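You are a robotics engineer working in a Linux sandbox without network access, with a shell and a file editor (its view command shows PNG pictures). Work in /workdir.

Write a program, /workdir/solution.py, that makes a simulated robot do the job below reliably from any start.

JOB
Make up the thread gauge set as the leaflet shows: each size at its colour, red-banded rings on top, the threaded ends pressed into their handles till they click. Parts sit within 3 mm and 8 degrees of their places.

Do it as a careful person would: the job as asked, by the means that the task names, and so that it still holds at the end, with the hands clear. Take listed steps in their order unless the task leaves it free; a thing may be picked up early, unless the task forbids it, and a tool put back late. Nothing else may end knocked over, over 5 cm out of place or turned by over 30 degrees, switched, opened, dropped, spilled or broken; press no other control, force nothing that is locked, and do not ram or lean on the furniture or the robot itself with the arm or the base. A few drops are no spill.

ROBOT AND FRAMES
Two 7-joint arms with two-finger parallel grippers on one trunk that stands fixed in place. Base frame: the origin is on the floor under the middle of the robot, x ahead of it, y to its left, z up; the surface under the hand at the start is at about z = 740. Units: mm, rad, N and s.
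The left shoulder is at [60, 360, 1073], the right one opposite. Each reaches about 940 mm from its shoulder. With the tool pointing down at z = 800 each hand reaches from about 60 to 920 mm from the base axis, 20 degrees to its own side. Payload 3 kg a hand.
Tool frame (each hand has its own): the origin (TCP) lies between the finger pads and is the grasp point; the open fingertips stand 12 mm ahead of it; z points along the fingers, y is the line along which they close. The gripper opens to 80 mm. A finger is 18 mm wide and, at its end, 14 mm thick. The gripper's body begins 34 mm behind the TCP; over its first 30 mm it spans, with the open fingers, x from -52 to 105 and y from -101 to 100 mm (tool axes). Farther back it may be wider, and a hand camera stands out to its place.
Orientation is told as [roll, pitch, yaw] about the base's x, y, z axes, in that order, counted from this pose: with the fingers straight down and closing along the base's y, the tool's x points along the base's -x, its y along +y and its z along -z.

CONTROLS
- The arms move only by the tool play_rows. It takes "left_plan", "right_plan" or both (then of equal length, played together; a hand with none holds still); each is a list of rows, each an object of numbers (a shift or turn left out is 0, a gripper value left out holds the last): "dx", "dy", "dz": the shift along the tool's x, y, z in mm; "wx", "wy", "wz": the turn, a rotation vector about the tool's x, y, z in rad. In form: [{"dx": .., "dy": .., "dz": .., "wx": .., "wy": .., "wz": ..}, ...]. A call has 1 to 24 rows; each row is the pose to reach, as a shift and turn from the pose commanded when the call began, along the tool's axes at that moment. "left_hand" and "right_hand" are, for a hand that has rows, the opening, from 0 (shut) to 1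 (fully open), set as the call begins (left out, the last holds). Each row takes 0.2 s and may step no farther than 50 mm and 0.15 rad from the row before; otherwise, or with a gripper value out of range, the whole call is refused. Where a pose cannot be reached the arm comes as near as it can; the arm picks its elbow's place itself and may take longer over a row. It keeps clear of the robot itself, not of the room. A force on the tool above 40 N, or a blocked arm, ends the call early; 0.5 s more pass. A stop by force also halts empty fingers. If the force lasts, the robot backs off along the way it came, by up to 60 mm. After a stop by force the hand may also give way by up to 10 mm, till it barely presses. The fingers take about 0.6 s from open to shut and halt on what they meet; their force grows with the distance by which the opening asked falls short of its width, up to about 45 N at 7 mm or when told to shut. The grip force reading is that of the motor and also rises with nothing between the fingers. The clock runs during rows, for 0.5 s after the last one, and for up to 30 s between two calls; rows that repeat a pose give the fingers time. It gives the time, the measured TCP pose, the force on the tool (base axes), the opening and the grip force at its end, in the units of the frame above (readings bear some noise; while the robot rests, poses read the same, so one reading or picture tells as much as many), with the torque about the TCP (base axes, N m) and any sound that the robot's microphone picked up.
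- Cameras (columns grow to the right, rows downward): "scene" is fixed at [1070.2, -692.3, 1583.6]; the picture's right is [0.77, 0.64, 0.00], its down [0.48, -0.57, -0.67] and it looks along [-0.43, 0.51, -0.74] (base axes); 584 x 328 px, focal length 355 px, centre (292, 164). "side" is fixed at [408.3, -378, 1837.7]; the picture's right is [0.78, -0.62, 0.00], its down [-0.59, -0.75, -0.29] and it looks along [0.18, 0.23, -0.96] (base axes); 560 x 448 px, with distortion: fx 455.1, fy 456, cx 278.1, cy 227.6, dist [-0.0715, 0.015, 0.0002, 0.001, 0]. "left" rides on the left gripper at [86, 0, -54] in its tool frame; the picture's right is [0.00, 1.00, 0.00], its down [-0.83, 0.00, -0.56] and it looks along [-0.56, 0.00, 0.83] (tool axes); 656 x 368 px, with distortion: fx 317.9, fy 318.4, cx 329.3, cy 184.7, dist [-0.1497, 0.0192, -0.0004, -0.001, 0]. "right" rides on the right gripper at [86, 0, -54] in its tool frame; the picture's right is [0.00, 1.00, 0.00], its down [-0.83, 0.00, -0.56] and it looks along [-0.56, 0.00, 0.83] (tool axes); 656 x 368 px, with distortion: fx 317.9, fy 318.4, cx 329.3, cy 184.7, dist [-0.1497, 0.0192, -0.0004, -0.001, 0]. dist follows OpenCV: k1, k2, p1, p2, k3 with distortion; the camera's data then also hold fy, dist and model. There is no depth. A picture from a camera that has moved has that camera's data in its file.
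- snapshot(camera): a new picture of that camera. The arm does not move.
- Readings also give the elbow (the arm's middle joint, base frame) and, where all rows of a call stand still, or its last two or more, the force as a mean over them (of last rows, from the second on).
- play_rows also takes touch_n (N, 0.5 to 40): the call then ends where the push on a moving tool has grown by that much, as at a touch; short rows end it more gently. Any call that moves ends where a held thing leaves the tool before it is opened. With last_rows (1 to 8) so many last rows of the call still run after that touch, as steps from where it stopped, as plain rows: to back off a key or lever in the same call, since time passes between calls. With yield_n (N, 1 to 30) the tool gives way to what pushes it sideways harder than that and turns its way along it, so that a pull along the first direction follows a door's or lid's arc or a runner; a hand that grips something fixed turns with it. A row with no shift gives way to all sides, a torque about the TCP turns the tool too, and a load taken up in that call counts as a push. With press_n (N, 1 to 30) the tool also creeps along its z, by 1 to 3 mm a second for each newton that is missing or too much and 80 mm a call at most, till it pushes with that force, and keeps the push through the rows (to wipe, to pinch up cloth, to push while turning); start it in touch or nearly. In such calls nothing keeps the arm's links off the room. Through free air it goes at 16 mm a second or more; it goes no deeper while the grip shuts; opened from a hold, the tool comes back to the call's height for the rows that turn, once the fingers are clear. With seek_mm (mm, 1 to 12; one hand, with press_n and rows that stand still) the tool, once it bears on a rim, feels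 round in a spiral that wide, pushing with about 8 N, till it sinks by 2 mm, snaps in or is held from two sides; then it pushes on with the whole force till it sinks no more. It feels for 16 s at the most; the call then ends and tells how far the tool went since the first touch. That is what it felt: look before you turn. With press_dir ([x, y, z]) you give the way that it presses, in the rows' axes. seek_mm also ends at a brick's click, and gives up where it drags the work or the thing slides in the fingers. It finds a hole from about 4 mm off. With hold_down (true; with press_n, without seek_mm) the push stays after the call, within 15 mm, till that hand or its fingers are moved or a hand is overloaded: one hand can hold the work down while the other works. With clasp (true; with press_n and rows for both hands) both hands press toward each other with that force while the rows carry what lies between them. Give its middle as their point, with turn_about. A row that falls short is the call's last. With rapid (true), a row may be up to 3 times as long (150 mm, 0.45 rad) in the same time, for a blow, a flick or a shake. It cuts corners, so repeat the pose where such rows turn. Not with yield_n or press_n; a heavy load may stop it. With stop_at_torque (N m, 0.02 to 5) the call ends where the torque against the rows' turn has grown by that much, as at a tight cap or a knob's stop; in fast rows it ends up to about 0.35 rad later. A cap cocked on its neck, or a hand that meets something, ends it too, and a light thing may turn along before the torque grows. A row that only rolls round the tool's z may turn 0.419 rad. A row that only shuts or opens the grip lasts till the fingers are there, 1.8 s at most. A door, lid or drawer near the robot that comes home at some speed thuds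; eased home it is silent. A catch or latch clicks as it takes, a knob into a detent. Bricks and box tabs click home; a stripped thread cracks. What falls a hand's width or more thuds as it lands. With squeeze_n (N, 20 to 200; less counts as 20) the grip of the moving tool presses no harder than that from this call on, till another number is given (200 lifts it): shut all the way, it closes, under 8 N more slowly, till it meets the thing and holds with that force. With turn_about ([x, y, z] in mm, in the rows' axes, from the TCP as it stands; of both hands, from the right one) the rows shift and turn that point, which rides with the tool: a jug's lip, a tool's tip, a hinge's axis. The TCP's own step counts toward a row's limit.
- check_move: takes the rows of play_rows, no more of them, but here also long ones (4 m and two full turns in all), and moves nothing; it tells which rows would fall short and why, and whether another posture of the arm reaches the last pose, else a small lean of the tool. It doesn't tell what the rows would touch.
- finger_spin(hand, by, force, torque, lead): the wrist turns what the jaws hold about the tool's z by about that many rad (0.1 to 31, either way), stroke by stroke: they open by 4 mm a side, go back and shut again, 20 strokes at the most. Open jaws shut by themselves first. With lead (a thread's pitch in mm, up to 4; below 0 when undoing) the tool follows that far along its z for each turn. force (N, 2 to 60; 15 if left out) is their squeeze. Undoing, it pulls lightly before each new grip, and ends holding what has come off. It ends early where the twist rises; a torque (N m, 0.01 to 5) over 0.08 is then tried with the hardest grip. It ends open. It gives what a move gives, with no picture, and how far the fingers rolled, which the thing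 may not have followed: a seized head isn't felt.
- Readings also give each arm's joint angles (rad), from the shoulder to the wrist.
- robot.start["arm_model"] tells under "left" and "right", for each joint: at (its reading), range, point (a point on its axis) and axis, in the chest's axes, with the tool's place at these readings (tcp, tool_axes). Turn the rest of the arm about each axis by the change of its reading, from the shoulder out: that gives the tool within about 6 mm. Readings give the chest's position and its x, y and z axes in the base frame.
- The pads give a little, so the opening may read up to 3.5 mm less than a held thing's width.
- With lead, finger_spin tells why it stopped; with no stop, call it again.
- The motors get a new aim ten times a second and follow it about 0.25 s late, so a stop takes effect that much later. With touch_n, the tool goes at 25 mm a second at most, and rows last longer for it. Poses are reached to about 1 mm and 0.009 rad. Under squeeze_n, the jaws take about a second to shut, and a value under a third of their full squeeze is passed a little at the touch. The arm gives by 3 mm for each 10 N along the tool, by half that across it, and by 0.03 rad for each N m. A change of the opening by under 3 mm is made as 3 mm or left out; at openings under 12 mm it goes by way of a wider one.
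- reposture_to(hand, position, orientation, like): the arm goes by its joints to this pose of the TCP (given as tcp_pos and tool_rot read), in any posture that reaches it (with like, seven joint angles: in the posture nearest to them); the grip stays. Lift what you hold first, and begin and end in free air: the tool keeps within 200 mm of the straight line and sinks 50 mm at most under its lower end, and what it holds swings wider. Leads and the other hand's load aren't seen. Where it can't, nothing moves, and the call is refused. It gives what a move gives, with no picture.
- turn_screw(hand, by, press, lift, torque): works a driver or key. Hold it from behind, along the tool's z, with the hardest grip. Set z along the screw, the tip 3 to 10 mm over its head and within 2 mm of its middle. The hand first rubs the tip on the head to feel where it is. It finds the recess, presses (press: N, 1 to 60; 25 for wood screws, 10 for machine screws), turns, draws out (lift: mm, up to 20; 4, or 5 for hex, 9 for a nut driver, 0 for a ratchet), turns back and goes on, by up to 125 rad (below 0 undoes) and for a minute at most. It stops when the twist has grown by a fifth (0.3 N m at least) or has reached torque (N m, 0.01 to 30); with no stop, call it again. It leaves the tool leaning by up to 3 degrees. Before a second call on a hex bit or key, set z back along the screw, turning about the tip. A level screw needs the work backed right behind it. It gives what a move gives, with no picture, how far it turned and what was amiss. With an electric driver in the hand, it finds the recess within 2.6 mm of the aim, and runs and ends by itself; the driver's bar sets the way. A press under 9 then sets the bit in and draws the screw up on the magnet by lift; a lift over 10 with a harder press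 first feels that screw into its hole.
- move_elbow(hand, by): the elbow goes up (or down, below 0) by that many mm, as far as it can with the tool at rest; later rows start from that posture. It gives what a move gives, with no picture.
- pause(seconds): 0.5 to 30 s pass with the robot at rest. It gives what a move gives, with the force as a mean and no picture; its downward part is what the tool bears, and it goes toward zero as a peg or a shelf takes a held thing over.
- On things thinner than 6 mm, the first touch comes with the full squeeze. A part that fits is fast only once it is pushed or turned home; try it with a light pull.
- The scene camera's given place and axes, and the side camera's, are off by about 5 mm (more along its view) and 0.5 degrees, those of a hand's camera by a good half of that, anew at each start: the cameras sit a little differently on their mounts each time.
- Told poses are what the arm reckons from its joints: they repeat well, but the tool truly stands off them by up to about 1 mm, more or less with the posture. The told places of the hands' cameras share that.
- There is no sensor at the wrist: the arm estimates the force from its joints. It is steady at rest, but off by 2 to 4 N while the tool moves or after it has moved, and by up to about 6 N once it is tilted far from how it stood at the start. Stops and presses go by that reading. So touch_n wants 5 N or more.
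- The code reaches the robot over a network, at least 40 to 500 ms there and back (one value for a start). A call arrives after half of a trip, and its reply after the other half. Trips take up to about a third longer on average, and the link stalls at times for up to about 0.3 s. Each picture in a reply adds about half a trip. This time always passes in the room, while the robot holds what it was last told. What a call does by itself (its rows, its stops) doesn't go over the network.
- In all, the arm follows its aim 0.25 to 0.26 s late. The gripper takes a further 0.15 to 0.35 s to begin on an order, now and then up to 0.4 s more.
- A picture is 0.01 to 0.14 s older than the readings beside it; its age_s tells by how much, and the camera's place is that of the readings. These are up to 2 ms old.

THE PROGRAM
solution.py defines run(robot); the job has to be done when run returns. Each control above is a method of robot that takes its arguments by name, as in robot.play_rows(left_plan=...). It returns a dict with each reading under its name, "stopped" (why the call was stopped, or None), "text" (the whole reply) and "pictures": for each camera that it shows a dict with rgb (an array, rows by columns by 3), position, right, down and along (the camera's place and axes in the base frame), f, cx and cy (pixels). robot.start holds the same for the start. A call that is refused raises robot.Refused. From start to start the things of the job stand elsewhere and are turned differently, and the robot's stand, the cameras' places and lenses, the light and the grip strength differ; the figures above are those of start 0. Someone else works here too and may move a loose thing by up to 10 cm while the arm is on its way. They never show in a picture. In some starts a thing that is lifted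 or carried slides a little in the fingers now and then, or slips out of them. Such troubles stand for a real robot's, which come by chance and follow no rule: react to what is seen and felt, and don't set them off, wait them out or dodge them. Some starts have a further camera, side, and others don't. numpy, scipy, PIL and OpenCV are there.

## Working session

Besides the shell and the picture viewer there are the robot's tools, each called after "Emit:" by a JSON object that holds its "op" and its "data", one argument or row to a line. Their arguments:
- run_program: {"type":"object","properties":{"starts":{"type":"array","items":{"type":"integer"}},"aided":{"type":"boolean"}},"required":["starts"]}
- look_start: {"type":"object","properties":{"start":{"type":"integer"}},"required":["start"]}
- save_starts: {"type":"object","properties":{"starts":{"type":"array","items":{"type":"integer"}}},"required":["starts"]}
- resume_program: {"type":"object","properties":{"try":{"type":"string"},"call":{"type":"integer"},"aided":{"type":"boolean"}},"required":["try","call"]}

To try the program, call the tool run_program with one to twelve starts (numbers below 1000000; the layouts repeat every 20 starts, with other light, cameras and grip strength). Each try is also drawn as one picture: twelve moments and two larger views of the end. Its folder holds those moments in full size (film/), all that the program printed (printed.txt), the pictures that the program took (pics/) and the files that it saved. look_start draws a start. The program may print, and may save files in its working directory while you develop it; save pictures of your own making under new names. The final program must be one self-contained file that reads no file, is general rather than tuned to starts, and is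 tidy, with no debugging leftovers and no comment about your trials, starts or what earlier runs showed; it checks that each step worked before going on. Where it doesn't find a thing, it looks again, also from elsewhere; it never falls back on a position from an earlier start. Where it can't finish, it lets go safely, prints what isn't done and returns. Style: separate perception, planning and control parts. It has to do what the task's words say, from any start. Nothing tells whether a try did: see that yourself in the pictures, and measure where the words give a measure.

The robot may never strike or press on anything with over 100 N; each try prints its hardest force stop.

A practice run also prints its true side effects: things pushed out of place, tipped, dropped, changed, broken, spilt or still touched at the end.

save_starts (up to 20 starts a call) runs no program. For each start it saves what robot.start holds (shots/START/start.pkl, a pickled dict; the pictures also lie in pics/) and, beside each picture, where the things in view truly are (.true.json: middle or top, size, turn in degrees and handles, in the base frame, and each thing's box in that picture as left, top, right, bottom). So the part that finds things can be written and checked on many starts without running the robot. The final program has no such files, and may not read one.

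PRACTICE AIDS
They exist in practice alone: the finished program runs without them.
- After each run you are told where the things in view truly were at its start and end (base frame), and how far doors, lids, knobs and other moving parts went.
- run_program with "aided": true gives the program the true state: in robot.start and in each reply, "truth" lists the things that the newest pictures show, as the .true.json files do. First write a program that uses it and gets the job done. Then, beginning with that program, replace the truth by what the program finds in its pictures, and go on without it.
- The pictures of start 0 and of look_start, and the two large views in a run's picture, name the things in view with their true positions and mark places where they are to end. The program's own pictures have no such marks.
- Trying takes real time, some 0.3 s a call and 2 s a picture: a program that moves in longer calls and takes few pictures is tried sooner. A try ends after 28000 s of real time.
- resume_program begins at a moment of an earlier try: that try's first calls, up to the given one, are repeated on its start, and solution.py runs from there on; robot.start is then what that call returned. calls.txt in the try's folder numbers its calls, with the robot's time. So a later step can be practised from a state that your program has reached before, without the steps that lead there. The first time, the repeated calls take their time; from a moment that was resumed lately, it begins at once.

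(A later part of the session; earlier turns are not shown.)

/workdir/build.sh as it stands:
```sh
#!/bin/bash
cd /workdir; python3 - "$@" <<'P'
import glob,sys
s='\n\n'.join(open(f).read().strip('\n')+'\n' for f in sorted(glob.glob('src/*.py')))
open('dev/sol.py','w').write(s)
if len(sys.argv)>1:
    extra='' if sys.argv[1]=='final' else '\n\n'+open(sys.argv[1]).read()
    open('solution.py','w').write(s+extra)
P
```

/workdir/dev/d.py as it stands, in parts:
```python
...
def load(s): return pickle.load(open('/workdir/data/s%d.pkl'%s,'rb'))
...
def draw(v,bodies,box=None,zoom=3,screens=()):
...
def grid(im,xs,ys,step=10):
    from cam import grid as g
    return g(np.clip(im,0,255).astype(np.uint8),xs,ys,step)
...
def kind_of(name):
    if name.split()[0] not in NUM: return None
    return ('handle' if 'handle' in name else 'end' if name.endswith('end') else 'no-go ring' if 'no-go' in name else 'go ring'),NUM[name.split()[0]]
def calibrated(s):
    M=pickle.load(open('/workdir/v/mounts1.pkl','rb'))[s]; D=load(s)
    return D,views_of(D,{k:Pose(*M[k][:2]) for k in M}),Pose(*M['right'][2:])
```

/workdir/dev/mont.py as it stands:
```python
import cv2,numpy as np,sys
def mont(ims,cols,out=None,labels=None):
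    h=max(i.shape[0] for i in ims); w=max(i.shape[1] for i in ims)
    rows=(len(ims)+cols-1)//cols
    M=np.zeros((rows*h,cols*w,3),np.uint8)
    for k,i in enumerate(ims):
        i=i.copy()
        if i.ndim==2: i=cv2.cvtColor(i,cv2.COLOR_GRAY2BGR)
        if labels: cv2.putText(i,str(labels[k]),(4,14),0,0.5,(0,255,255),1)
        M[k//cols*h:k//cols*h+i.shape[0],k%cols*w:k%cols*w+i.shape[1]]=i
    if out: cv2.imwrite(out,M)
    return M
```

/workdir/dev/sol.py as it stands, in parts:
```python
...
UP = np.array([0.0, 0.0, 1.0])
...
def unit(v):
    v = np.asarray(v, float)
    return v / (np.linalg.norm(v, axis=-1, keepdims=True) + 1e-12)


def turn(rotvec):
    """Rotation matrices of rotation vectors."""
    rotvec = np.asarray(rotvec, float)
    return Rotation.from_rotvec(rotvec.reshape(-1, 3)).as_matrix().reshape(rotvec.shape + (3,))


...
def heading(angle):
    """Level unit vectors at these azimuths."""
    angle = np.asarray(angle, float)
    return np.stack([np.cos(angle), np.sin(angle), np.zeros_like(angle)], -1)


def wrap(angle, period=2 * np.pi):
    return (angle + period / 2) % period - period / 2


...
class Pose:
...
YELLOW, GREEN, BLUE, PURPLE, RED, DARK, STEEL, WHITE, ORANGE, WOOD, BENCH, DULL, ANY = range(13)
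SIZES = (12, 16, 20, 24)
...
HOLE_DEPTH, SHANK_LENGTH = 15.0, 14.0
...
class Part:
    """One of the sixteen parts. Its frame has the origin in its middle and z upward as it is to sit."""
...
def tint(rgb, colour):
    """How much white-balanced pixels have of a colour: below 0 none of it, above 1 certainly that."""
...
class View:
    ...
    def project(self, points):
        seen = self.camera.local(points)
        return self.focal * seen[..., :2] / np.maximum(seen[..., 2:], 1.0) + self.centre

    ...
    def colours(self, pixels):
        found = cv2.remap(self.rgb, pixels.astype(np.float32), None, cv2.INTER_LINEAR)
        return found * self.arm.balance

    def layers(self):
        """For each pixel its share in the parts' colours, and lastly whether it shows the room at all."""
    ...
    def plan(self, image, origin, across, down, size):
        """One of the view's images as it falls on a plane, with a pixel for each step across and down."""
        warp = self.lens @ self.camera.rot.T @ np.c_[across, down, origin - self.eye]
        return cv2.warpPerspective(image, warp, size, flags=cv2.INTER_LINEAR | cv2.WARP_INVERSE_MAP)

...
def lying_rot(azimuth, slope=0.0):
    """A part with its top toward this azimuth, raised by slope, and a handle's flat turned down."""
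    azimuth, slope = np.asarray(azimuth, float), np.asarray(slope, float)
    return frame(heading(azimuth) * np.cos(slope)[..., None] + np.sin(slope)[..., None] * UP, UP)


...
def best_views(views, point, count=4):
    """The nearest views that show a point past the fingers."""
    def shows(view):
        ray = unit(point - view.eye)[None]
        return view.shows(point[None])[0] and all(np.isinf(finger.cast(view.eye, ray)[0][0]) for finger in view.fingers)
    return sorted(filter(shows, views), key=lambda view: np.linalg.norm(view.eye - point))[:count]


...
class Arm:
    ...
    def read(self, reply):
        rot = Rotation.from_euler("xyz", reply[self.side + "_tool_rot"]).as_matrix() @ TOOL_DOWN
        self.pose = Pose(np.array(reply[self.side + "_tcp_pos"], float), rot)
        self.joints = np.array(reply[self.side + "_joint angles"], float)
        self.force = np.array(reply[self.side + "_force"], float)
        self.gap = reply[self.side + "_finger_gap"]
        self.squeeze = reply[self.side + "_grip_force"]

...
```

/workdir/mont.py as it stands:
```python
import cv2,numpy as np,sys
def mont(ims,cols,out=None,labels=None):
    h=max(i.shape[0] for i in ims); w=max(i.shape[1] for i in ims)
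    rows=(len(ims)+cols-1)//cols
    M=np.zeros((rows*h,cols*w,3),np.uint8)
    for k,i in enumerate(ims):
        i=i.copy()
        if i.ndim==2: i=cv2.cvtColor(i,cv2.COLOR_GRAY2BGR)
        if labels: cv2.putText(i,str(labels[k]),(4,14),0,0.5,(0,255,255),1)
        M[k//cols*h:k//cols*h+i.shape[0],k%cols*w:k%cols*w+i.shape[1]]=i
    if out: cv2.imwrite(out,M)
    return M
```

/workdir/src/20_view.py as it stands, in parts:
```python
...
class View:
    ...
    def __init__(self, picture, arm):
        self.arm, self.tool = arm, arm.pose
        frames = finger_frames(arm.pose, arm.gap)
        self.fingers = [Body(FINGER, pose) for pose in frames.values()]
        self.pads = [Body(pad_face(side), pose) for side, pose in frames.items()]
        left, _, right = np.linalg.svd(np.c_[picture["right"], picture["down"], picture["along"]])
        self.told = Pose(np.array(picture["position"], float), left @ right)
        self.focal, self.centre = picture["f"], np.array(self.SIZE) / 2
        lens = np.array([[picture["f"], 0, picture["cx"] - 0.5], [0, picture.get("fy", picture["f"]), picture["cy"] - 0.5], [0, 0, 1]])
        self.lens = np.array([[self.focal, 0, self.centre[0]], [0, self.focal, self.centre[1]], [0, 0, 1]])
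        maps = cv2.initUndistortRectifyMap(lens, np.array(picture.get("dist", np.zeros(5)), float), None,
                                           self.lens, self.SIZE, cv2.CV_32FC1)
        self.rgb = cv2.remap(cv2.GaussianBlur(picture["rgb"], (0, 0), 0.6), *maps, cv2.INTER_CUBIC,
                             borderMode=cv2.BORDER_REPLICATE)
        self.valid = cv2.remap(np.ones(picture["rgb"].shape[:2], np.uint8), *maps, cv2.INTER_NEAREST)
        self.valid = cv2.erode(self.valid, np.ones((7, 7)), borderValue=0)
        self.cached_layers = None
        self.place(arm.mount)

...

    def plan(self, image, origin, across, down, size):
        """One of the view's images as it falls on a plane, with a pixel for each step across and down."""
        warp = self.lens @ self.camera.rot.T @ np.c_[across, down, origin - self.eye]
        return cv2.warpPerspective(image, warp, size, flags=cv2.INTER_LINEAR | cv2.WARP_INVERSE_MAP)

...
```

View /workdir/v/a.png

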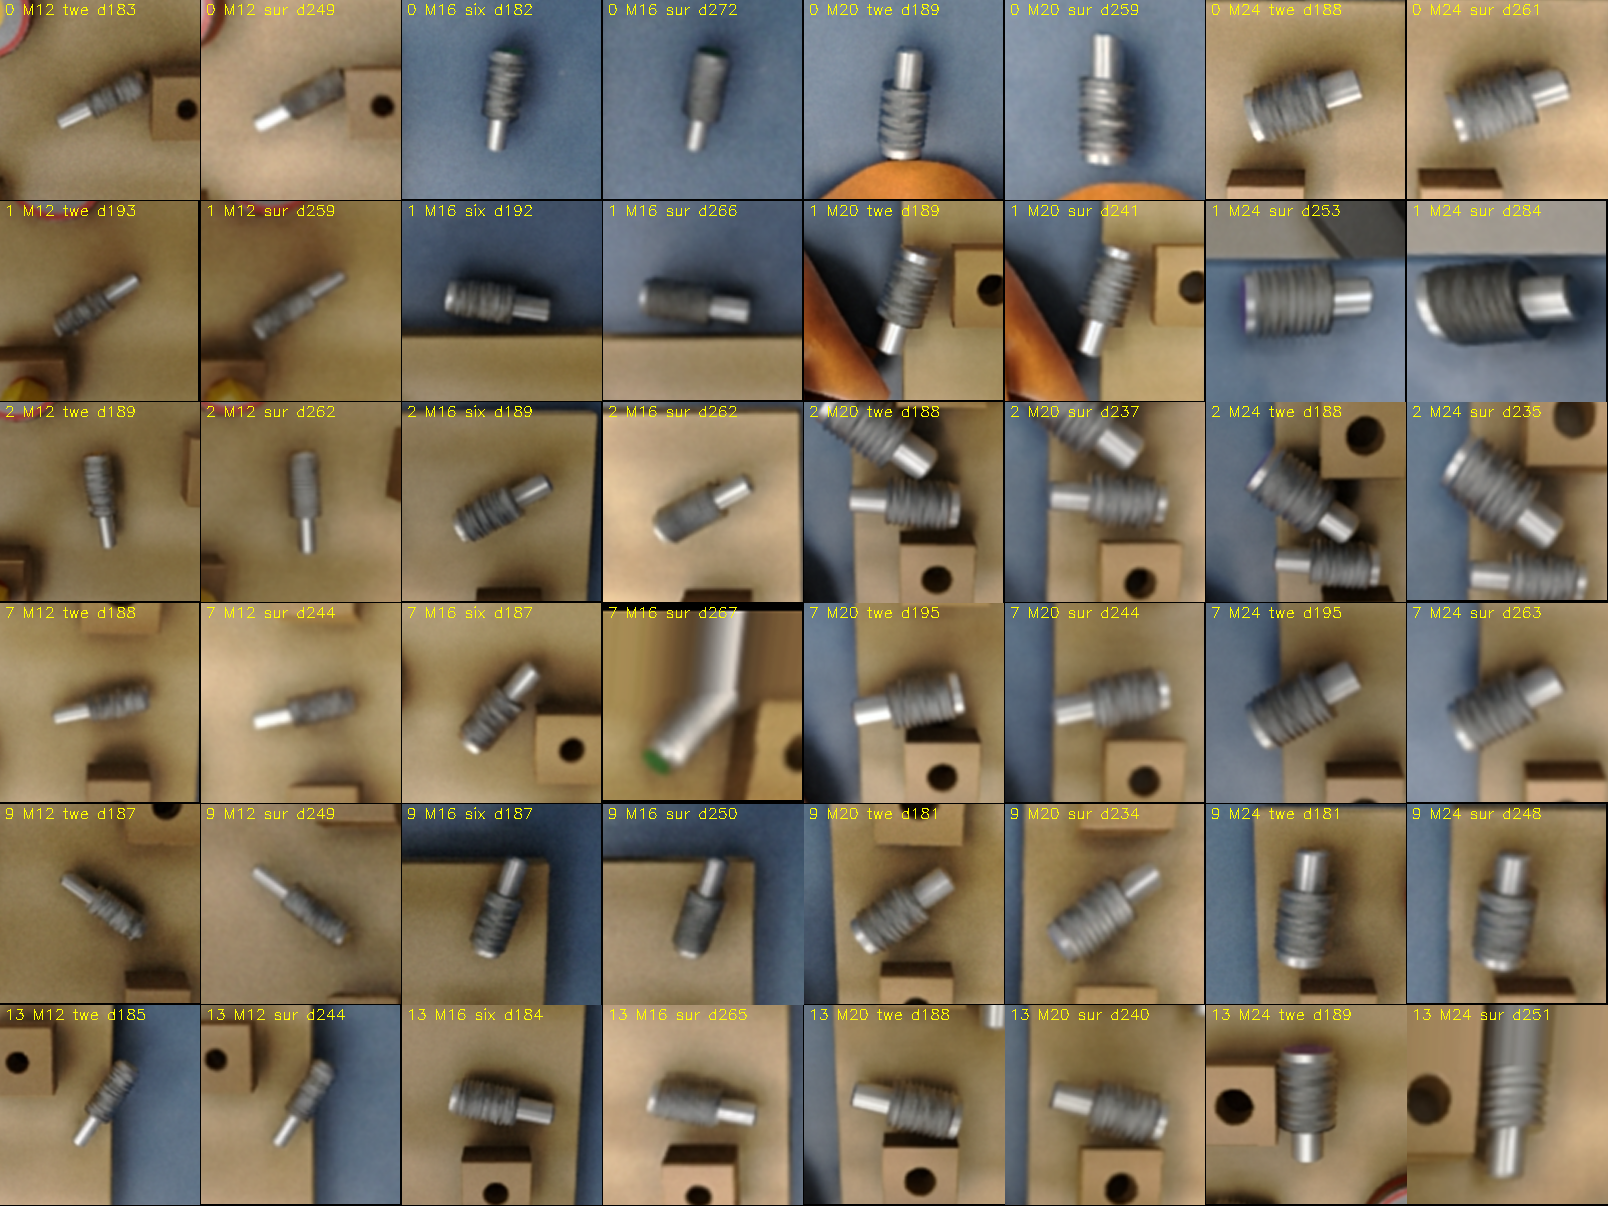

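```bash
cd /workdir && cat > dev/e12.py <<'E'
import sys,time; sys.path.insert(0,'dev')
from d import *
cv2.setNumThreads(1)
def feats(rgb):
    r,g,b=np.moveaxis(np.log(rgb+10.),-1,0)
    return 0.7071*(r-g),0.4082*(r+g-2*b),(r+g+b)/3
def unwrap(v,c,az,size):
    L=33+size/2; a=heading(az); e=v.eye-c; e=unit(e-(e@a)*a); w=np.cross(a,e)
    if w@np.cross(a,UP)<0: w=-w
    u,x=np.meshgrid(np.arange(-32,32.1,.5),np.arange(-20,20.1,.5))
    rho=np.where(u<14-L/2,.28*size,.47*size); h=np.sqrt(np.maximum(rho**2-x**2,0))
    P=c+u[...,None]*a+x[...,None]*w+h[...,None]*e
    return v.colours(v.project(P)),u,x,rho,L,e
out=[]
for s in range(20):
    D,V,stand=calibrated(s)
    for n,tr in D['truth'].items():
        k=kind_of(n)
        if k is None or k[0]!='end' or tr['tilt']<45: continue
        size=SIZES[k[1]]; c=np.array(tr['centre'],float); U=best_views([v for v in V if v.tag==n],c,1)
        if not U: continue
        best=[]
        for az in np.radians(np.arange(0,360,3)):
            rgb,u,x,rho,L,e=unwrap(U[0],c,az,size); a,b,l=feats(rgb); f=np.clip(tint(rgb,STEEL),0,1)
            t=(abs(u)<L/2)&(abs(x)<.75*rho)
            sh=t&(u<14-L/2)
            best.append((np.corrcoef(f.ravel(),t.ravel())[0,1]+.2*(l[sh].mean()-l[t&~sh].mean()),az))
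        az=max(best)[1]
        for v in U+best_views([v for v in V if v.tag=='survey'],c,2):
            rgb,u,x,rho,L,e=unwrap(v,c,az,size)
            out.append(dict(s=s,size=size,c=c,az=az,tag=v.tag,rgb=rgb,e=e,d=np.linalg.norm(v.eye-c),along=unit(v.eye-c)@heading(az)))
pickle.dump(out,open('v/ends.pkl','wb'))
ims=[np.clip(o['rgb'],0,255).astype(np.uint8)[...,::-1] for o in out if o['tag']!='survey']
mont(ims,10,'v/a.png',['%d M%d'%(o['s'],o['size']) for o in out if o['tag']!='survey'])
rows=[]
for size in SIZES:
    R=np.array([o['rgb'] for o in out if o['size']==size and o['c'][2]>756 and abs(o['along'])<.35 and o['e'][2]>.93])
    a,b,l=feats(R); ch=np.hypot(a,b)
    print(size,len(R),'chroma thread',np.median(ch,0)[40:80:2,74].round(2),'\n  shank',np.median(ch,0)[40:80:2,36].round(2),'\n  lum thread',np.median(l,0)[40:80:2,74].round(2),'\n  shank',np.median(l,0)[40:80:2,36].round(2),'\n  along',np.median(l,0)[40,12:118:2].round(2),'\n',np.median(ch,0)[40,12:118:2].round(2))
    print('  ab',np.percentile(a[:,36:45,56:90].mean((1,2)),[0,10,50,90,100]),np.percentile(b[:,36:45,56:90].mean((1,2)),[0,10,50,90,100]),np.percentile(l[:,36:45,56:90].mean((1,2)),[0,10,50,90,100]))
    rows+=[cv2.resize(m,None,fx=3,fy=3) for m in (np.median(R,0).astype(np.uint8)[...,::-1],np.clip(255-np.median(ch,0)*500,0,255).astype(np.uint8))]
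mont(rows,4,'v/b.png')
E
python3 dev/e12.py
```

```text
12 40 chroma thread [0.03 0.03 0.04 0.06 0.14 0.25 0.32 0.37 0.39 0.38 0.37 0.37 0.36 0.35 0.34 0.35 0.35 0.34 0.35 0.35] 
  shank [0.02 0.03 0.09 0.2  0.28 0.31 0.31 0.31 0.32 0.31 0.3  0.3  0.3  0.29 0.28 0.28 0.29 0.28 0.29 0.29] 
  lum thread [4.72 4.74 4.75 4.72 4.63 4.53 4.5  4.6  4.61 4.66 4.7  4.72 4.73 4.76 4.74 4.75 4.76 4.76 4.76 4.76] 
  shank [5.3  5.25 5.02 4.82 4.83 4.83 4.85 4.86 4.9  4.91 4.92 4.93 4.92 4.91 4.91 4.9  4.89 4.89 4.87 4.88] 
  along [4.84 4.85 4.84 4.84 4.82 4.8  4.84 4.96 5.18 5.28 5.3  5.3  5.3  5.3  5.29 5.28 5.28 5.28 5.26 5.26 5.2  5.1  4.88 4.78 4.75 4.76 4.79 4.76 4.78 4.76 4.73 4.72 4.7  4.73 4.71 4.74 4.7  4.72 4.7
 4.73 4.76 4.78 4.75 4.68 4.65 4.65 4.6  4.56 4.56 4.63 4.66 4.69 4.71] 
 [0.32 0.32 0.32 0.32 0.32 0.31 0.28 0.14 0.06 0.03 0.02 0.02 0.02 0.02 0.02 0.02 0.02 0.02 0.02 0.02 0.02 0.03 0.04 0.03 0.03 0.03 0.03 0.03 0.03 0.03 0.03 0.03 0.03 0.03 0.03 0.03 0.03 0.03 0.03
 0.04 0.04 0.04 0.04 0.05 0.07 0.16 0.29 0.37 0.42 0.41 0.39 0.39 0.38]
  ab [-0.    0.01  0.01  0.03  0.06] [0.01 0.02 0.04 0.07 0.12] [4.35 4.46 4.72 4.83 5.03]
16 26 chroma thread [0.03 0.03 0.04 0.05 0.06 0.11 0.18 0.28 0.38 0.4  0.42 0.4  0.42 0.41 0.41 0.4  0.39 0.38 0.37 0.36] 
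  shank [0.02 0.02 0.05 0.1  0.2  0.31 0.39 0.4  0.39 0.39 0.39 0.39 0.38 0.38 0.36 0.35 0.34 0.34 0.33 0.32] 
  lum thread [4.64 4.63 4.59 4.52 4.46 4.4  4.4  4.33 4.37 4.54 4.58 4.59 4.64 4.68 4.7  4.73 4.75 4.76 4.79 4.81] 
  shank [5.26 5.14 4.91 4.73 4.64 4.58 4.54 4.58 4.6  4.62 4.65 4.64 4.66 4.7  4.72 4.73 4.75 4.77 4.8  4.83] 
  along [4.77 4.76 4.74 4.69 4.61 4.63 4.83 5.13 5.24 5.24 5.25 5.25 5.26 5.25 5.26 5.25 5.25 5.25 5.19 5.07 4.97 4.78 4.75 4.77 4.75 4.72 4.7  4.72 4.69 4.69 4.7  4.64 4.66 4.65 4.67 4.69 4.66 4.68 4.64
 4.67 4.69 4.72 4.75 4.76 4.91 5.07 4.99 4.77 4.67 4.66 4.66 4.68 4.72] 
 [0.3  0.31 0.32 0.33 0.32 0.24 0.14 0.04 0.02 0.02 0.02 0.02 0.02 0.02 0.02 0.02 0.02 0.02 0.02 0.02 0.02 0.03 0.03 0.03 0.02 0.03 0.03 0.03 0.03 0.03 0.03 0.03 0.03 0.03 0.02 0.03 0.02 0.02 0.02
 0.02 0.03 0.03 0.02 0.02 0.03 0.04 0.09 0.19 0.32 0.35 0.33 0.32 0.32]
  ab [-0.01 -0.    0.01  0.02  0.02] [0.   0.01 0.02 0.04 0.05] [4.38 4.49 4.66 4.89 4.96]
20 27 chroma thread [0.03 0.03 0.04 0.04 0.05 0.07 0.12 0.19 0.3  0.38 0.4  0.4  0.41 0.44 0.43 0.43 0.41 0.38 0.37 0.36] 
  shank [0.02 0.03 0.04 0.08 0.16 0.26 0.31 0.34 0.36 0.36 0.37 0.36 0.36 0.35 0.35 0.35 0.36 0.38 0.39 0.37] 
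  lum thread [4.82 4.78 4.79 4.8  4.76 4.61 4.53 4.45 4.33 4.29 4.32 4.4  4.44 4.46 4.51 4.55 4.61 4.71 4.73 4.77] 
  shank [5.32 5.25 5.09 4.87 4.74 4.69 4.61 4.7  4.7  4.67 4.67 4.72 4.76 4.79 4.79 4.77 4.72 4.74 4.75 4.77] 
  along [4.9  4.89 4.87 4.83 4.86 4.96 5.23 5.34 5.33 5.33 5.33 5.33 5.32 5.31 5.31 5.29 5.28 5.26 5.22 5.01 4.85 4.8  4.89 4.87 4.87 4.86 4.83 4.84 4.8  4.83 4.81 4.82 4.77 4.8  4.81 4.83 4.83 4.83 4.85
 4.8  4.83 4.87 4.82 4.83 4.93 5.15 5.14 4.99 4.81 4.68 4.63 4.66 4.7 ] 
 [0.25 0.25 0.25 0.23 0.14 0.06 0.02 0.03 0.02 0.02 0.02 0.02 0.02 0.02 0.02 0.02 0.02 0.02 0.02 0.03 0.03 0.03 0.03 0.02 0.03 0.02 0.03 0.03 0.03 0.03 0.03 0.03 0.03 0.03 0.03 0.03 0.03 0.03 0.03
 0.03 0.03 0.03 0.04 0.04 0.04 0.03 0.04 0.09 0.22 0.31 0.31 0.31 0.33]
  ab [-0.    0.    0.01  0.02  0.02] [0.01 0.02 0.03 0.05 0.06] [4.52 4.65 4.82 4.96 5.03]
24 18 chroma thread [0.02 0.02 0.02 0.02 0.02 0.03 0.05 0.08 0.14 0.22 0.28 0.33 0.35 0.35 0.38 0.36 0.36 0.36 0.35 0.35] 
  shank [0.02 0.03 0.02 0.03 0.06 0.12 0.19 0.29 0.36 0.38 0.38 0.38 0.36 0.35 0.33 0.32 0.32 0.32 0.33 0.34] 
  lum thread [4.77 4.76 4.7  4.65 4.62 4.6  4.53 4.43 4.34 4.31 4.34 4.33 4.37 4.48 4.52 4.56 4.6  4.65 4.72 4.8 ] 
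  shank [5.32 5.3  5.25 5.06 4.85 4.7  4.58 4.48 4.42 4.43 4.47 4.52 4.58 4.64 4.68 4.71 4.74 4.77 4.78 4.8 ] 
  along [4.74 4.71 4.72 4.73 4.91 5.19 5.3  5.33 5.34 5.34 5.34 5.34 5.32 5.31 5.3  5.27 5.26 5.14 5.09 4.93 4.81 4.81 4.81 4.77 4.78 4.77 4.74 4.72 4.76 4.73 4.75 4.77 4.75 4.74 4.74 4.76 4.7  4.67 4.7
 4.75 4.78 4.75 4.78 4.78 4.82 4.9  4.92 5.09 5.06 4.86 4.66 4.54 4.59] 
 [0.35 0.37 0.3  0.25 0.13 0.03 0.02 0.02 0.02 0.02 0.02 0.02 0.02 0.02 0.01 0.02 0.02 0.02 0.03 0.03 0.03 0.02 0.02 0.02 0.03 0.02 0.03 0.02 0.02 0.02 0.02 0.02 0.02 0.03 0.03 0.03 0.03 0.03 0.03
 0.03 0.02 0.03 0.03 0.03 0.02 0.01 0.01 0.02 0.03 0.09 0.21 0.27 0.28]
  ab [-0.01 -0.    0.01  0.01  0.02] [-0.    0.01  0.02  0.03  0.04] [4.45 4.56 4.74 4.93 5.03]
```

View /workdir/v/a.png

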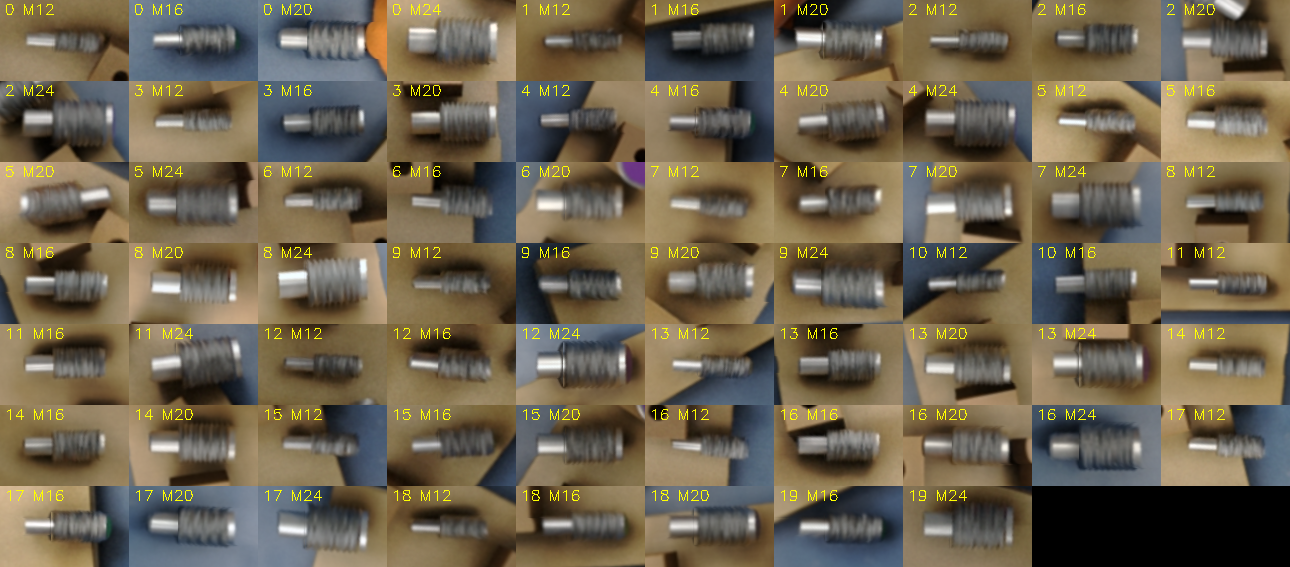

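```bash
cd /workdir && cat > dev/e13.py <<'E'
import sys,time; sys.path.insert(0,'dev')
from d import *
ims=[]
for s in map(int,sys.argv[1:]):
    D,V,stand=calibrated(s)
    for v in V:
        if v.tag=='over': ims.append(draw(v,[],(40,20,780,460),1))
mont(ims,2,'v/a.png')
E
python3 dev/e13.py 4 16 18
```

```text
(no output)
```

View /workdir/v/a.png

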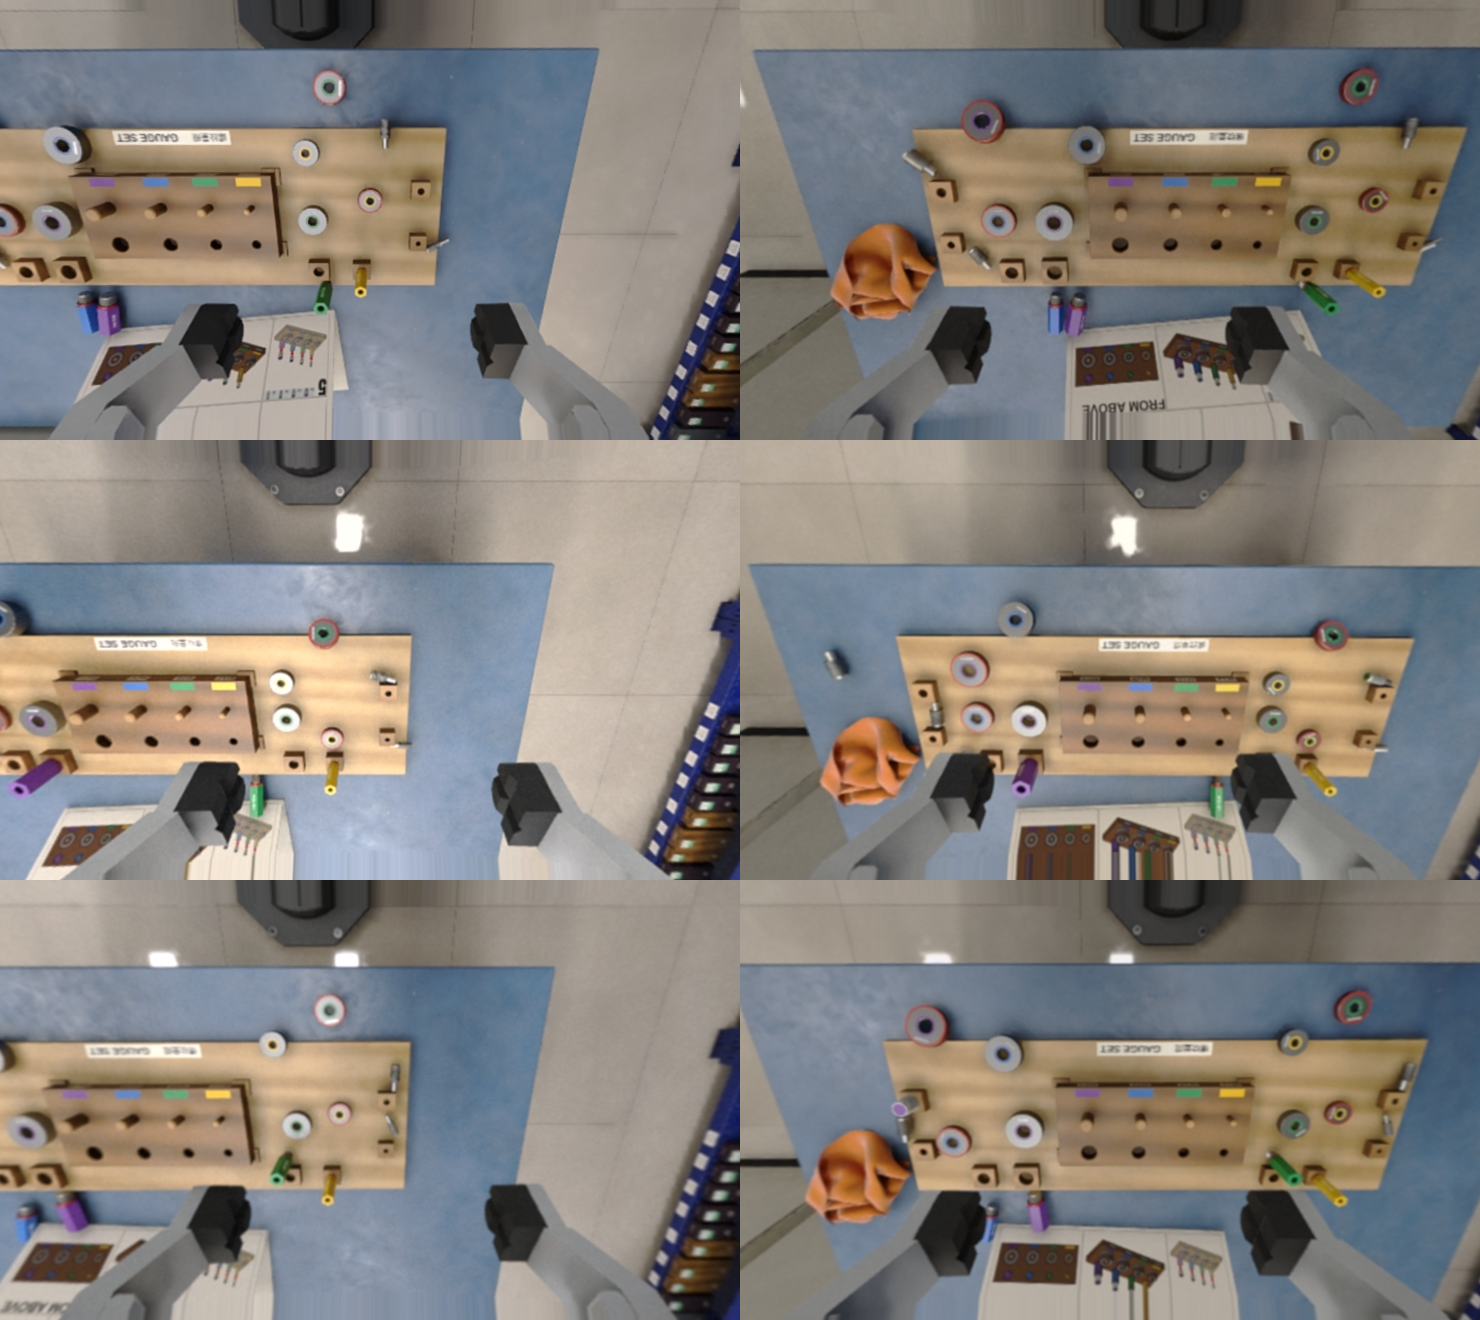

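```bash
cd /workdir && cat > dev/e14.py <<'E'
import sys,time; sys.path.insert(0,'dev')
from d import *
from scipy.optimize import minimize
ims=[]
for s in map(int,sys.argv[1:]):
    D,V,stand=calibrated(s)
    W=[v for v in V if v.tag=='over']
    def rect(v,p,im,size=(260,70),k=2,down=5):
        x0,yaw,lean=p; n=heading(yaw); t=np.cross(UP,n); up=UP*np.cos(lean)+n*np.sin(lean)
        o=stand.pos+[x0,0,740]-t*size[0]*k/2+up*down
        return v.plan(im,o,t*k,up*k,size)
    G=[(cv2.GaussianBlur(cv2.cvtColor(v.rgb,cv2.COLOR_RGB2GRAY),(0,0),1).astype(np.float32),v.layers()[...,-1]) for v in W]
    def cost(p):
        A=[(rect(v,p,g),rect(v,p,m)>250) for v,(g,m) in zip(W,G)]
        m=A[0][1]&A[1][1]; m[:,:45]=0; m[:,-45:]=0
        if m.sum()<800: return 1
        return -np.corrcoef(A[0][0][m],A[1][0][m])[0,1]
    P=[(x,y,l) for x in range(160,240,8) for y in np.radians(np.arange(-16,17,4)) for l in np.radians([20,30,40])]
    p=min(P,key=cost); r=minimize(lambda q:cost(q*[1,.01,.01]),np.array(p)/[1,.01,.01],method='Nelder-Mead',options=dict(initial_simplex=np.array(p)/[1,.01,.01]+np.r_[np.zeros((1,3)),3*np.eye(3)]))
    p=r.x*[1,.01,.01]; print(s,p[0].round(1),np.degrees(p[1:]),r.fun)
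    ims+=[rect(v,p,v.rgb,(600,220),1,-30)[::-1,::-1,::-1] for v in W]
    S=D['start']['pictures']['scene']; 
    x0,yaw,lean=p; n=heading(yaw); t=np.cross(UP,n); up=UP*np.cos(lean)+n*np.sin(lean)
mont(ims,2,'v/a.png')
E
python3 dev/e14.py 1 4 12 16 19
```

```text
1 226.8 [-12.74  23.11] -0.9880818300902797
4 232.9 [ 8.7  19.46] -0.9367281573382823
12 210.5 [ 0.78 28.68] -0.9398547097981743
16 202.7 [-3.6  19.61] -0.951479064029679
19 209.4 [ 0.57 29.97] -0.9776780875493905
```

View /workdir/v/a.png

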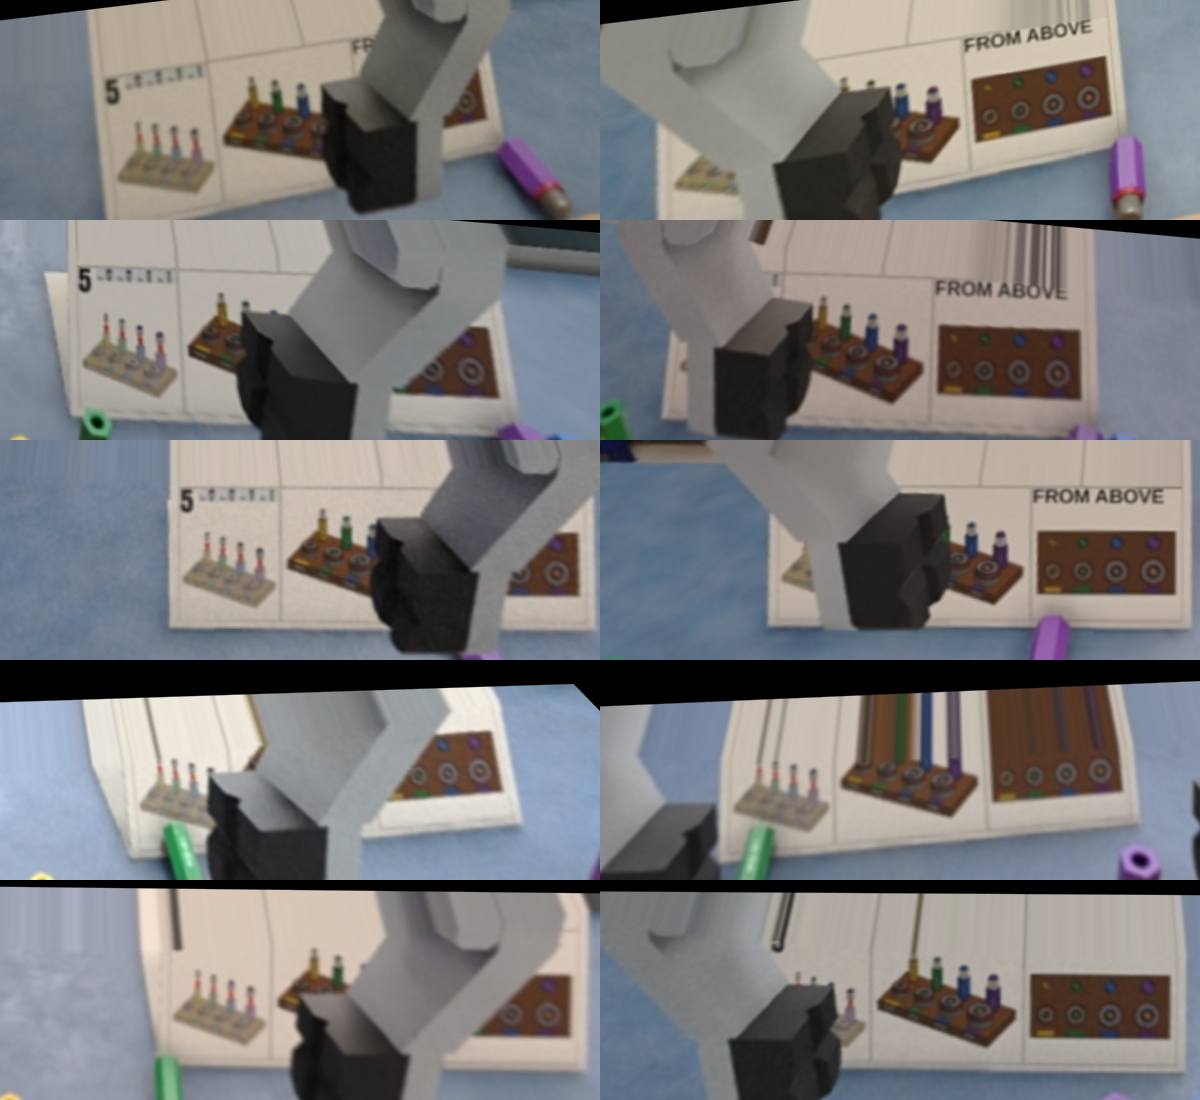

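```bash
cd /workdir
cat > src/25_gleam.py <<'E'
# ======================================================================================
# Perception: fitting a threaded end, whose flanks mirror what lies around it
# ======================================================================================

def correlation(a, b, weights):
    weights = weights / (weights.sum(-1, keepdims=True) + 1e-6)
    a, b = (x - (x * weights).sum(-1, keepdims=True) for x in (a, b))
    return (a * b * weights).sum(-1) / np.sqrt((a * a * weights).sum(-1) * (b * b * weights).sum(-1) + 2e-4)


def gleam(end, centres, axes, view):
    """How well an end explains a view at each centre and axis, and how much of it shows there.

    Where the steel mirrors the ceiling it is grey, and brighter on the shank and the cap than on the thread.
    """
    half = end.length / 2
    along, across = (grid.ravel() for grid in np.meshgrid(np.arange(-half - 5.25, half + 5.5, 1.5),
                                                          np.linspace(-1, 1, 17) * (end.size / 2 + 4)))
    on_shank = along < SHANK_LENGTH - half
    radius = np.where(on_shank, 0.29, 0.48) * end.size
    height = np.sqrt(np.maximum(radius ** 2 - across ** 2, 0))
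    toward = unit(view.eye - centres)
    aside = unit(np.cross(axes, toward))
    outward = across[:, None] * aside[:, None] + height[:, None] * np.cross(aside, axes)[:, None]
    normals = unit(outward)
    mirrored = 2 * (normals * toward[:, None]).sum(-1) * normals[..., 2] - toward[:, None, 2]
    inside = (np.abs(along) < half) * np.clip(radius - np.abs(across) + 0.5, 0, 1)
    grey = inside * np.clip((mirrored + 0.55) / 0.7, 0, 1)
    polished = on_shank | (along > half - 3)
    pixels = view.project(centres[:, None] + along[:, None] * axes[:, None] + outward).astype(np.float32)
    steel, light, room = np.moveaxis(cv2.remap(view.sheen(), pixels, None, cv2.INTER_LINEAR) / np.float32(255), -1, 0)
    fits = 0.5 * correlation(steel, grey, room) + 0.25 * correlation(light, grey * polished - 0.4 * (inside - grey), room)
    fits += 0.25 * correlation(light, polished * 1.0, room * grey)
    return fits, (room * inside).sum(1) / inside.sum()


def align_end(end, guess, views, freedoms, rounds=7):
    """The pose, off guess by some of the given shifts and turns, that explains the views best, and how well."""
    trials = np.moveaxis(np.indices([3] * len(freedoms)), 0, -1).reshape(-1, len(freedoms)) - 1.0
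    trials = trials[np.abs(trials).sum(1) <= 2] @ freedoms
    best, scale, score = np.zeros(6), 1.0, 0.0
    for _ in range(rounds):
        offsets = best + scale * trials
        centres, axes = guess.pos + offsets[:, :3], turn(offsets[:, 3:]) @ guess.rot[:, 2]
        total, weight = 0.0, 1e-3
        for view in views:
            fits, shown = gleam(end, centres, axes, view)
            share = shown.mean() ** 3 * (200 / np.linalg.norm(view.eye - guess.pos)) ** 2
            total, weight = total + share * fits, weight + share
        scores = total / np.maximum(weight, 0.1) + np.zeros(len(trials))
        scale *= 0.8 if trials[scores.argmax()].any() else 0.5
        best, score = offsets[scores.argmax()], scores.max()
    return Pose(guess.pos + best[:3], turn(best[3:]) @ guess.rot), score
E
python3 - <<'E'
s=open('/workdir/src/20_view.py').read()
s=s.replace('''        self.cached_layers = None
''','''        self.cached_layers = self.cached_sheen = None
''')
s=s.replace('''    def plan(self, image''','''    def sheen(self):
        """For each pixel how grey it is, how light it is, and whether it shows the room at all."""
        if self.cached_sheen is None:
            rgb = self.rgb * self.arm.balance
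            light = np.log(rgb + 10).mean(-1)
            steel = np.clip(0.65 * tint(rgb, STEEL) + 0.4, 0, 1) * np.clip((light - 3.9) / 0.4, 0, 1)
            self.cached_sheen = np.dstack([255 * steel, np.clip(120 * (light - 3.5), 0, 255), self.layers()[..., -1]]).astype(np.uint8)
        return self.cached_sheen

    def plan(self, image''')
open('/workdir/src/20_view.py','w').write(s)
E
./build.sh; cat > dev/e15.py <<'E'
import sys,time; sys.path.insert(0,'dev')
from d import *
cv2.setNumThreads(1)
AZ={(o['s'],o['size']):o['az'] for o in pickle.load(open('v/ends.pkl','rb'))}
rng=np.random.default_rng(0); res=[]
F=np.zeros((3,6)); F[0,0]=F[1,1]=2; F[2,5]=.12
t0=time.time()
for s in range(int(sys.argv[1]),20,2):
    D,V,stand=calibrated(s)
    for n,tr in D['truth'].items():
        k=kind_of(n)
        if k is None or k[0]!='end' or tr['tilt']<45: continue
        size=SIZES[k[1]]; c=np.array(tr['centre'],float); az=AZ.get((s,size),np.radians(tr['yaw']))
        for mode in('survey','close'):
            U=best_views([v for v in V if (v.tag=='survey' if mode=='survey' else v.tag==n)],c,3)
            if not U: continue
            R={}
            for i in range(4):
                for fl in(0,1):
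                    g=Pose(c+np.r_[rng.uniform(-3,3,2),(SIZES[i]-size)/2],lying_rot(az+np.pi*fl+rng.uniform(-.15,.15)))
                    R[i,fl]=align_end(Part('end',i),g,U,F)
            fl=int(R[k[1],1][1]>R[k[1],0][1]); p,sc=R[k[1],fl]
            a=np.degrees(np.arctan2(p.rot[1,2],p.rot[0,2])); d=p.pos-c
            row=(s,size,mode=='close',sc,sc-R[k[1],1-fl][1],sc-max(R[j,fl][1] for j in range(4) if j!=k[1]),d@p.rot[:,2],d@p.rot[:,1],wrap(a-tr['yaw'],90),fl)
            res.append(row)
            if sc<.55 or row[4]<.12 or row[5]<0 or np.hypot(*d[:2])>2.5 or abs(row[8])>5 or fl: print(np.array(row))
res=np.array(res)
for m in(0,1): print(m,np.percentile(res[res[:,2]==m][:,3:9],[0,10,50,90,100],axis=0))
print(time.time()-t0)
E
python3 dev/e15.py 0 > v/o0.txt & python3 dev/e15.py 1 > v/o1.txt; wait; cat v/o0.txt v/o1.txt
```

```text
[ 0.   20.    0.    0.56  0.12  0.01 -0.95  0.71 -1.14  0.  ]
[ 0.   20.    1.    0.6   0.15 -0.04 -0.83 -0.27 -1.19  0.  ]
[ 2.   20.    1.    0.61  0.16 -0.06 -1.01  0.31 -0.77  0.  ]
[ 2.   24.    1.    0.61  0.14 -0.04  1.97 -0.05  0.21  0.  ]
[ 4.   20.    1.    0.64  0.15 -0.06  0.78 -1.18 -3.18  0.  ]
[ 4.   24.    0.    0.59  0.2  -0.01  1.5  -0.11  3.9   0.  ]
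[ 4.   24.    1.    0.61  0.16 -0.05  1.62 -0.35  3.75  0.  ]
[ 6.   16.    1.    0.64  0.16 -0.03  0.72 -0.31  1.2   0.  ]
[ 6.   20.    1.    0.66  0.21 -0.04 -1.06 -0.34  2.31  0.  ]
[ 8.   20.    1.    0.72  0.19 -0.01 -0.54  1.44  1.37  0.  ]
[10.   16.    0.    0.63  0.09  0.09  0.06 -0.64  1.55  0.  ]
[12.   16.    1.    0.62  0.14 -0.07 -0.02  1.14  1.85  0.  ]
[12.   24.    0.    0.59  0.19 -0.03  0.17 -1.01 -3.06  0.  ]
[12.   24.    1.    0.6   0.17 -0.09  0.07 -0.46 -1.92  0.  ]
[14.   12.    0.    0.6   0.1   0.11 -0.17  1.23 -0.23  0.  ]
[14.   16.    1.    0.73  0.21 -0.02  0.49 -0.1  -1.54  0.  ]
[14.   20.    1.    0.7   0.17 -0.04 -1.17 -0.03  0.95  0.  ]
[16.   12.    0.    0.53  0.13  0.04  1.03  0.85  3.57  0.  ]
[16.   20.    0.    0.6   0.11  0.04 -1.09  0.06  1.46  0.  ]
[16.   20.    1.    0.65  0.12 -0.06 -1.78 -0.12  1.86  0.  ]
[16.   24.    1.    0.55  0.16 -0.04 -1.09  0.46 -0.39  0.  ]
[18.   16.    1.    0.68  0.19 -0.01  1.91 -0.48 -0.62  0.  ]
[18.   20.    1.    0.61  0.17 -0.05  0.96 -0.74  1.13  0.  ]
0 [[ 0.53  0.09 -0.03 -1.25 -1.45 -3.06]
 [ 0.58  0.12  0.01 -0.97 -1.17 -1.62]
 [ 0.65  0.18  0.05  0.12 -0.18 -0.16]
 [ 0.72  0.21  0.11  1.41  1.1   2.48]
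 [ 0.75  0.25  0.14  2.12  1.89  3.9 ]]
1 [[ 0.55  0.12 -0.09 -2.33 -1.58 -3.18]
 [ 0.61  0.13 -0.06 -1.12 -1.09 -1.38]
 [ 0.66  0.17  0.02  0.32 -0.11  0.57]
 [ 0.74  0.21  0.12  1.53  0.58  1.94]
 [ 0.77  0.26  0.14  1.97  1.44  3.77]]
20.63469171524048
[ 1.   16.    0.    0.65  0.16  0.05  2.69 -1.34  0.72  0.  ]
[ 1.   16.    1.    0.73  0.16  0.08  2.34 -1.13 -0.32  0.  ]
[ 1.   20.    1.    0.65  0.2  -0.03  0.28 -1.21  1.42  0.  ]
[ 1.   24.    0.    0.3   0.01  0.02 -6.19  7.21  6.69  1.  ]
[ 3.   20.    1.    0.57  0.16 -0.05  0.61 -0.93  0.17  0.  ]
[ 5.   16.    0.    0.61  0.1  -0.    1.34  0.86  1.98  0.  ]
[ 5.   16.    1.    0.65  0.16 -0.    1.71  0.12  1.12  0.  ]
[ 5.   20.    0.    0.66  0.12 -0.02 -1.12  1.08  0.75  1.  ]
[ 5.   20.    1.    0.63  0.14 -0.1  -1.02  1.    3.63  1.  ]
[ 5.   24.    1.    0.71  0.2  -0.06 -0.56  1.04 -0.32  0.  ]
[ 7.   16.    0.    0.7   0.21  0.08  2.11 -1.68 -2.2   0.  ]
[ 7.   16.    1.    0.75  0.19 -0.02  1.29 -0.16  0.33  0.  ]
[ 7.   20.    1.    0.66  0.17 -0.01  0.2   0.31  0.9   0.  ]
[ 7.   24.    1.    0.67  0.17 -0.02 -0.5   1.2   4.21  0.  ]
[ 9.   12.    0.    0.67  0.25  0.1   0.08 -0.04 10.98  0.  ]
[ 9.   12.    1.    0.58  0.09  0.08 -0.41 -0.42 11.73  0.  ]
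[ 9.   16.    1.    0.71  0.15  0.01  0.34  1.17 -5.23  0.  ]
[ 9.   20.    1.    0.75  0.17 -0.01  0.33 -1.11 -1.31  0.  ]
[11.   16.    0.    0.63  0.15 -0.01  1.12 -0.1   0.49  0.  ]
[11.   24.    0.    0.64  0.2   0.01  1.05 -1.92  6.51  0.  ]
[11.   24.    1.    0.62  0.21 -0.01  1.4  -1.24  2.76  0.  ]
[13.   20.    1.    0.67  0.17 -0.07 -0.26  0.64  1.94  0.  ]
[13.   24.    0.    0.66  0.18 -0.    0.08  0.48 -0.69  0.  ]
[13.   24.    1.    0.72  0.22 -0.04  0.52 -0.74 -0.2   0.  ]
[15.   16.    1.    0.74  0.31 -0.02  1.05 -1.35 -0.13  0.  ]
[15.   20.    1.    0.58  0.18 -0.09 -0.97 -0.57  1.51  0.  ]
[17.   24.    0.    0.63  0.2   0.05  0.38  0.76  6.13  0.  ]
[19.   16.    0.    0.57  0.07  0.05  0.49  0.66  1.11  0.  ]
0 [[ 0.3   0.01 -0.02 -6.19 -1.92 -3.2 ]
 [ 0.58  0.12 -0.   -0.79 -1.36 -1.48]
 [ 0.66  0.19  0.05  0.38  0.06  0.49]
 [ 0.7   0.24  0.09  1.42  1.19  4.53]
 [ 0.72  0.28  0.11  2.69  7.21 10.98]]
1 [[ 0.57  0.09 -0.1  -1.02 -1.35 -5.23]
 [ 0.62  0.15 -0.06 -0.55 -1.13 -1.27]
 [ 0.68  0.18  0.01  0.56 -0.13  0.46]
 [ 0.74  0.23  0.09  1.38  1.13  3.37]
 [ 0.75  0.31  0.14  2.34  1.5  11.73]]
20.409414291381836
```

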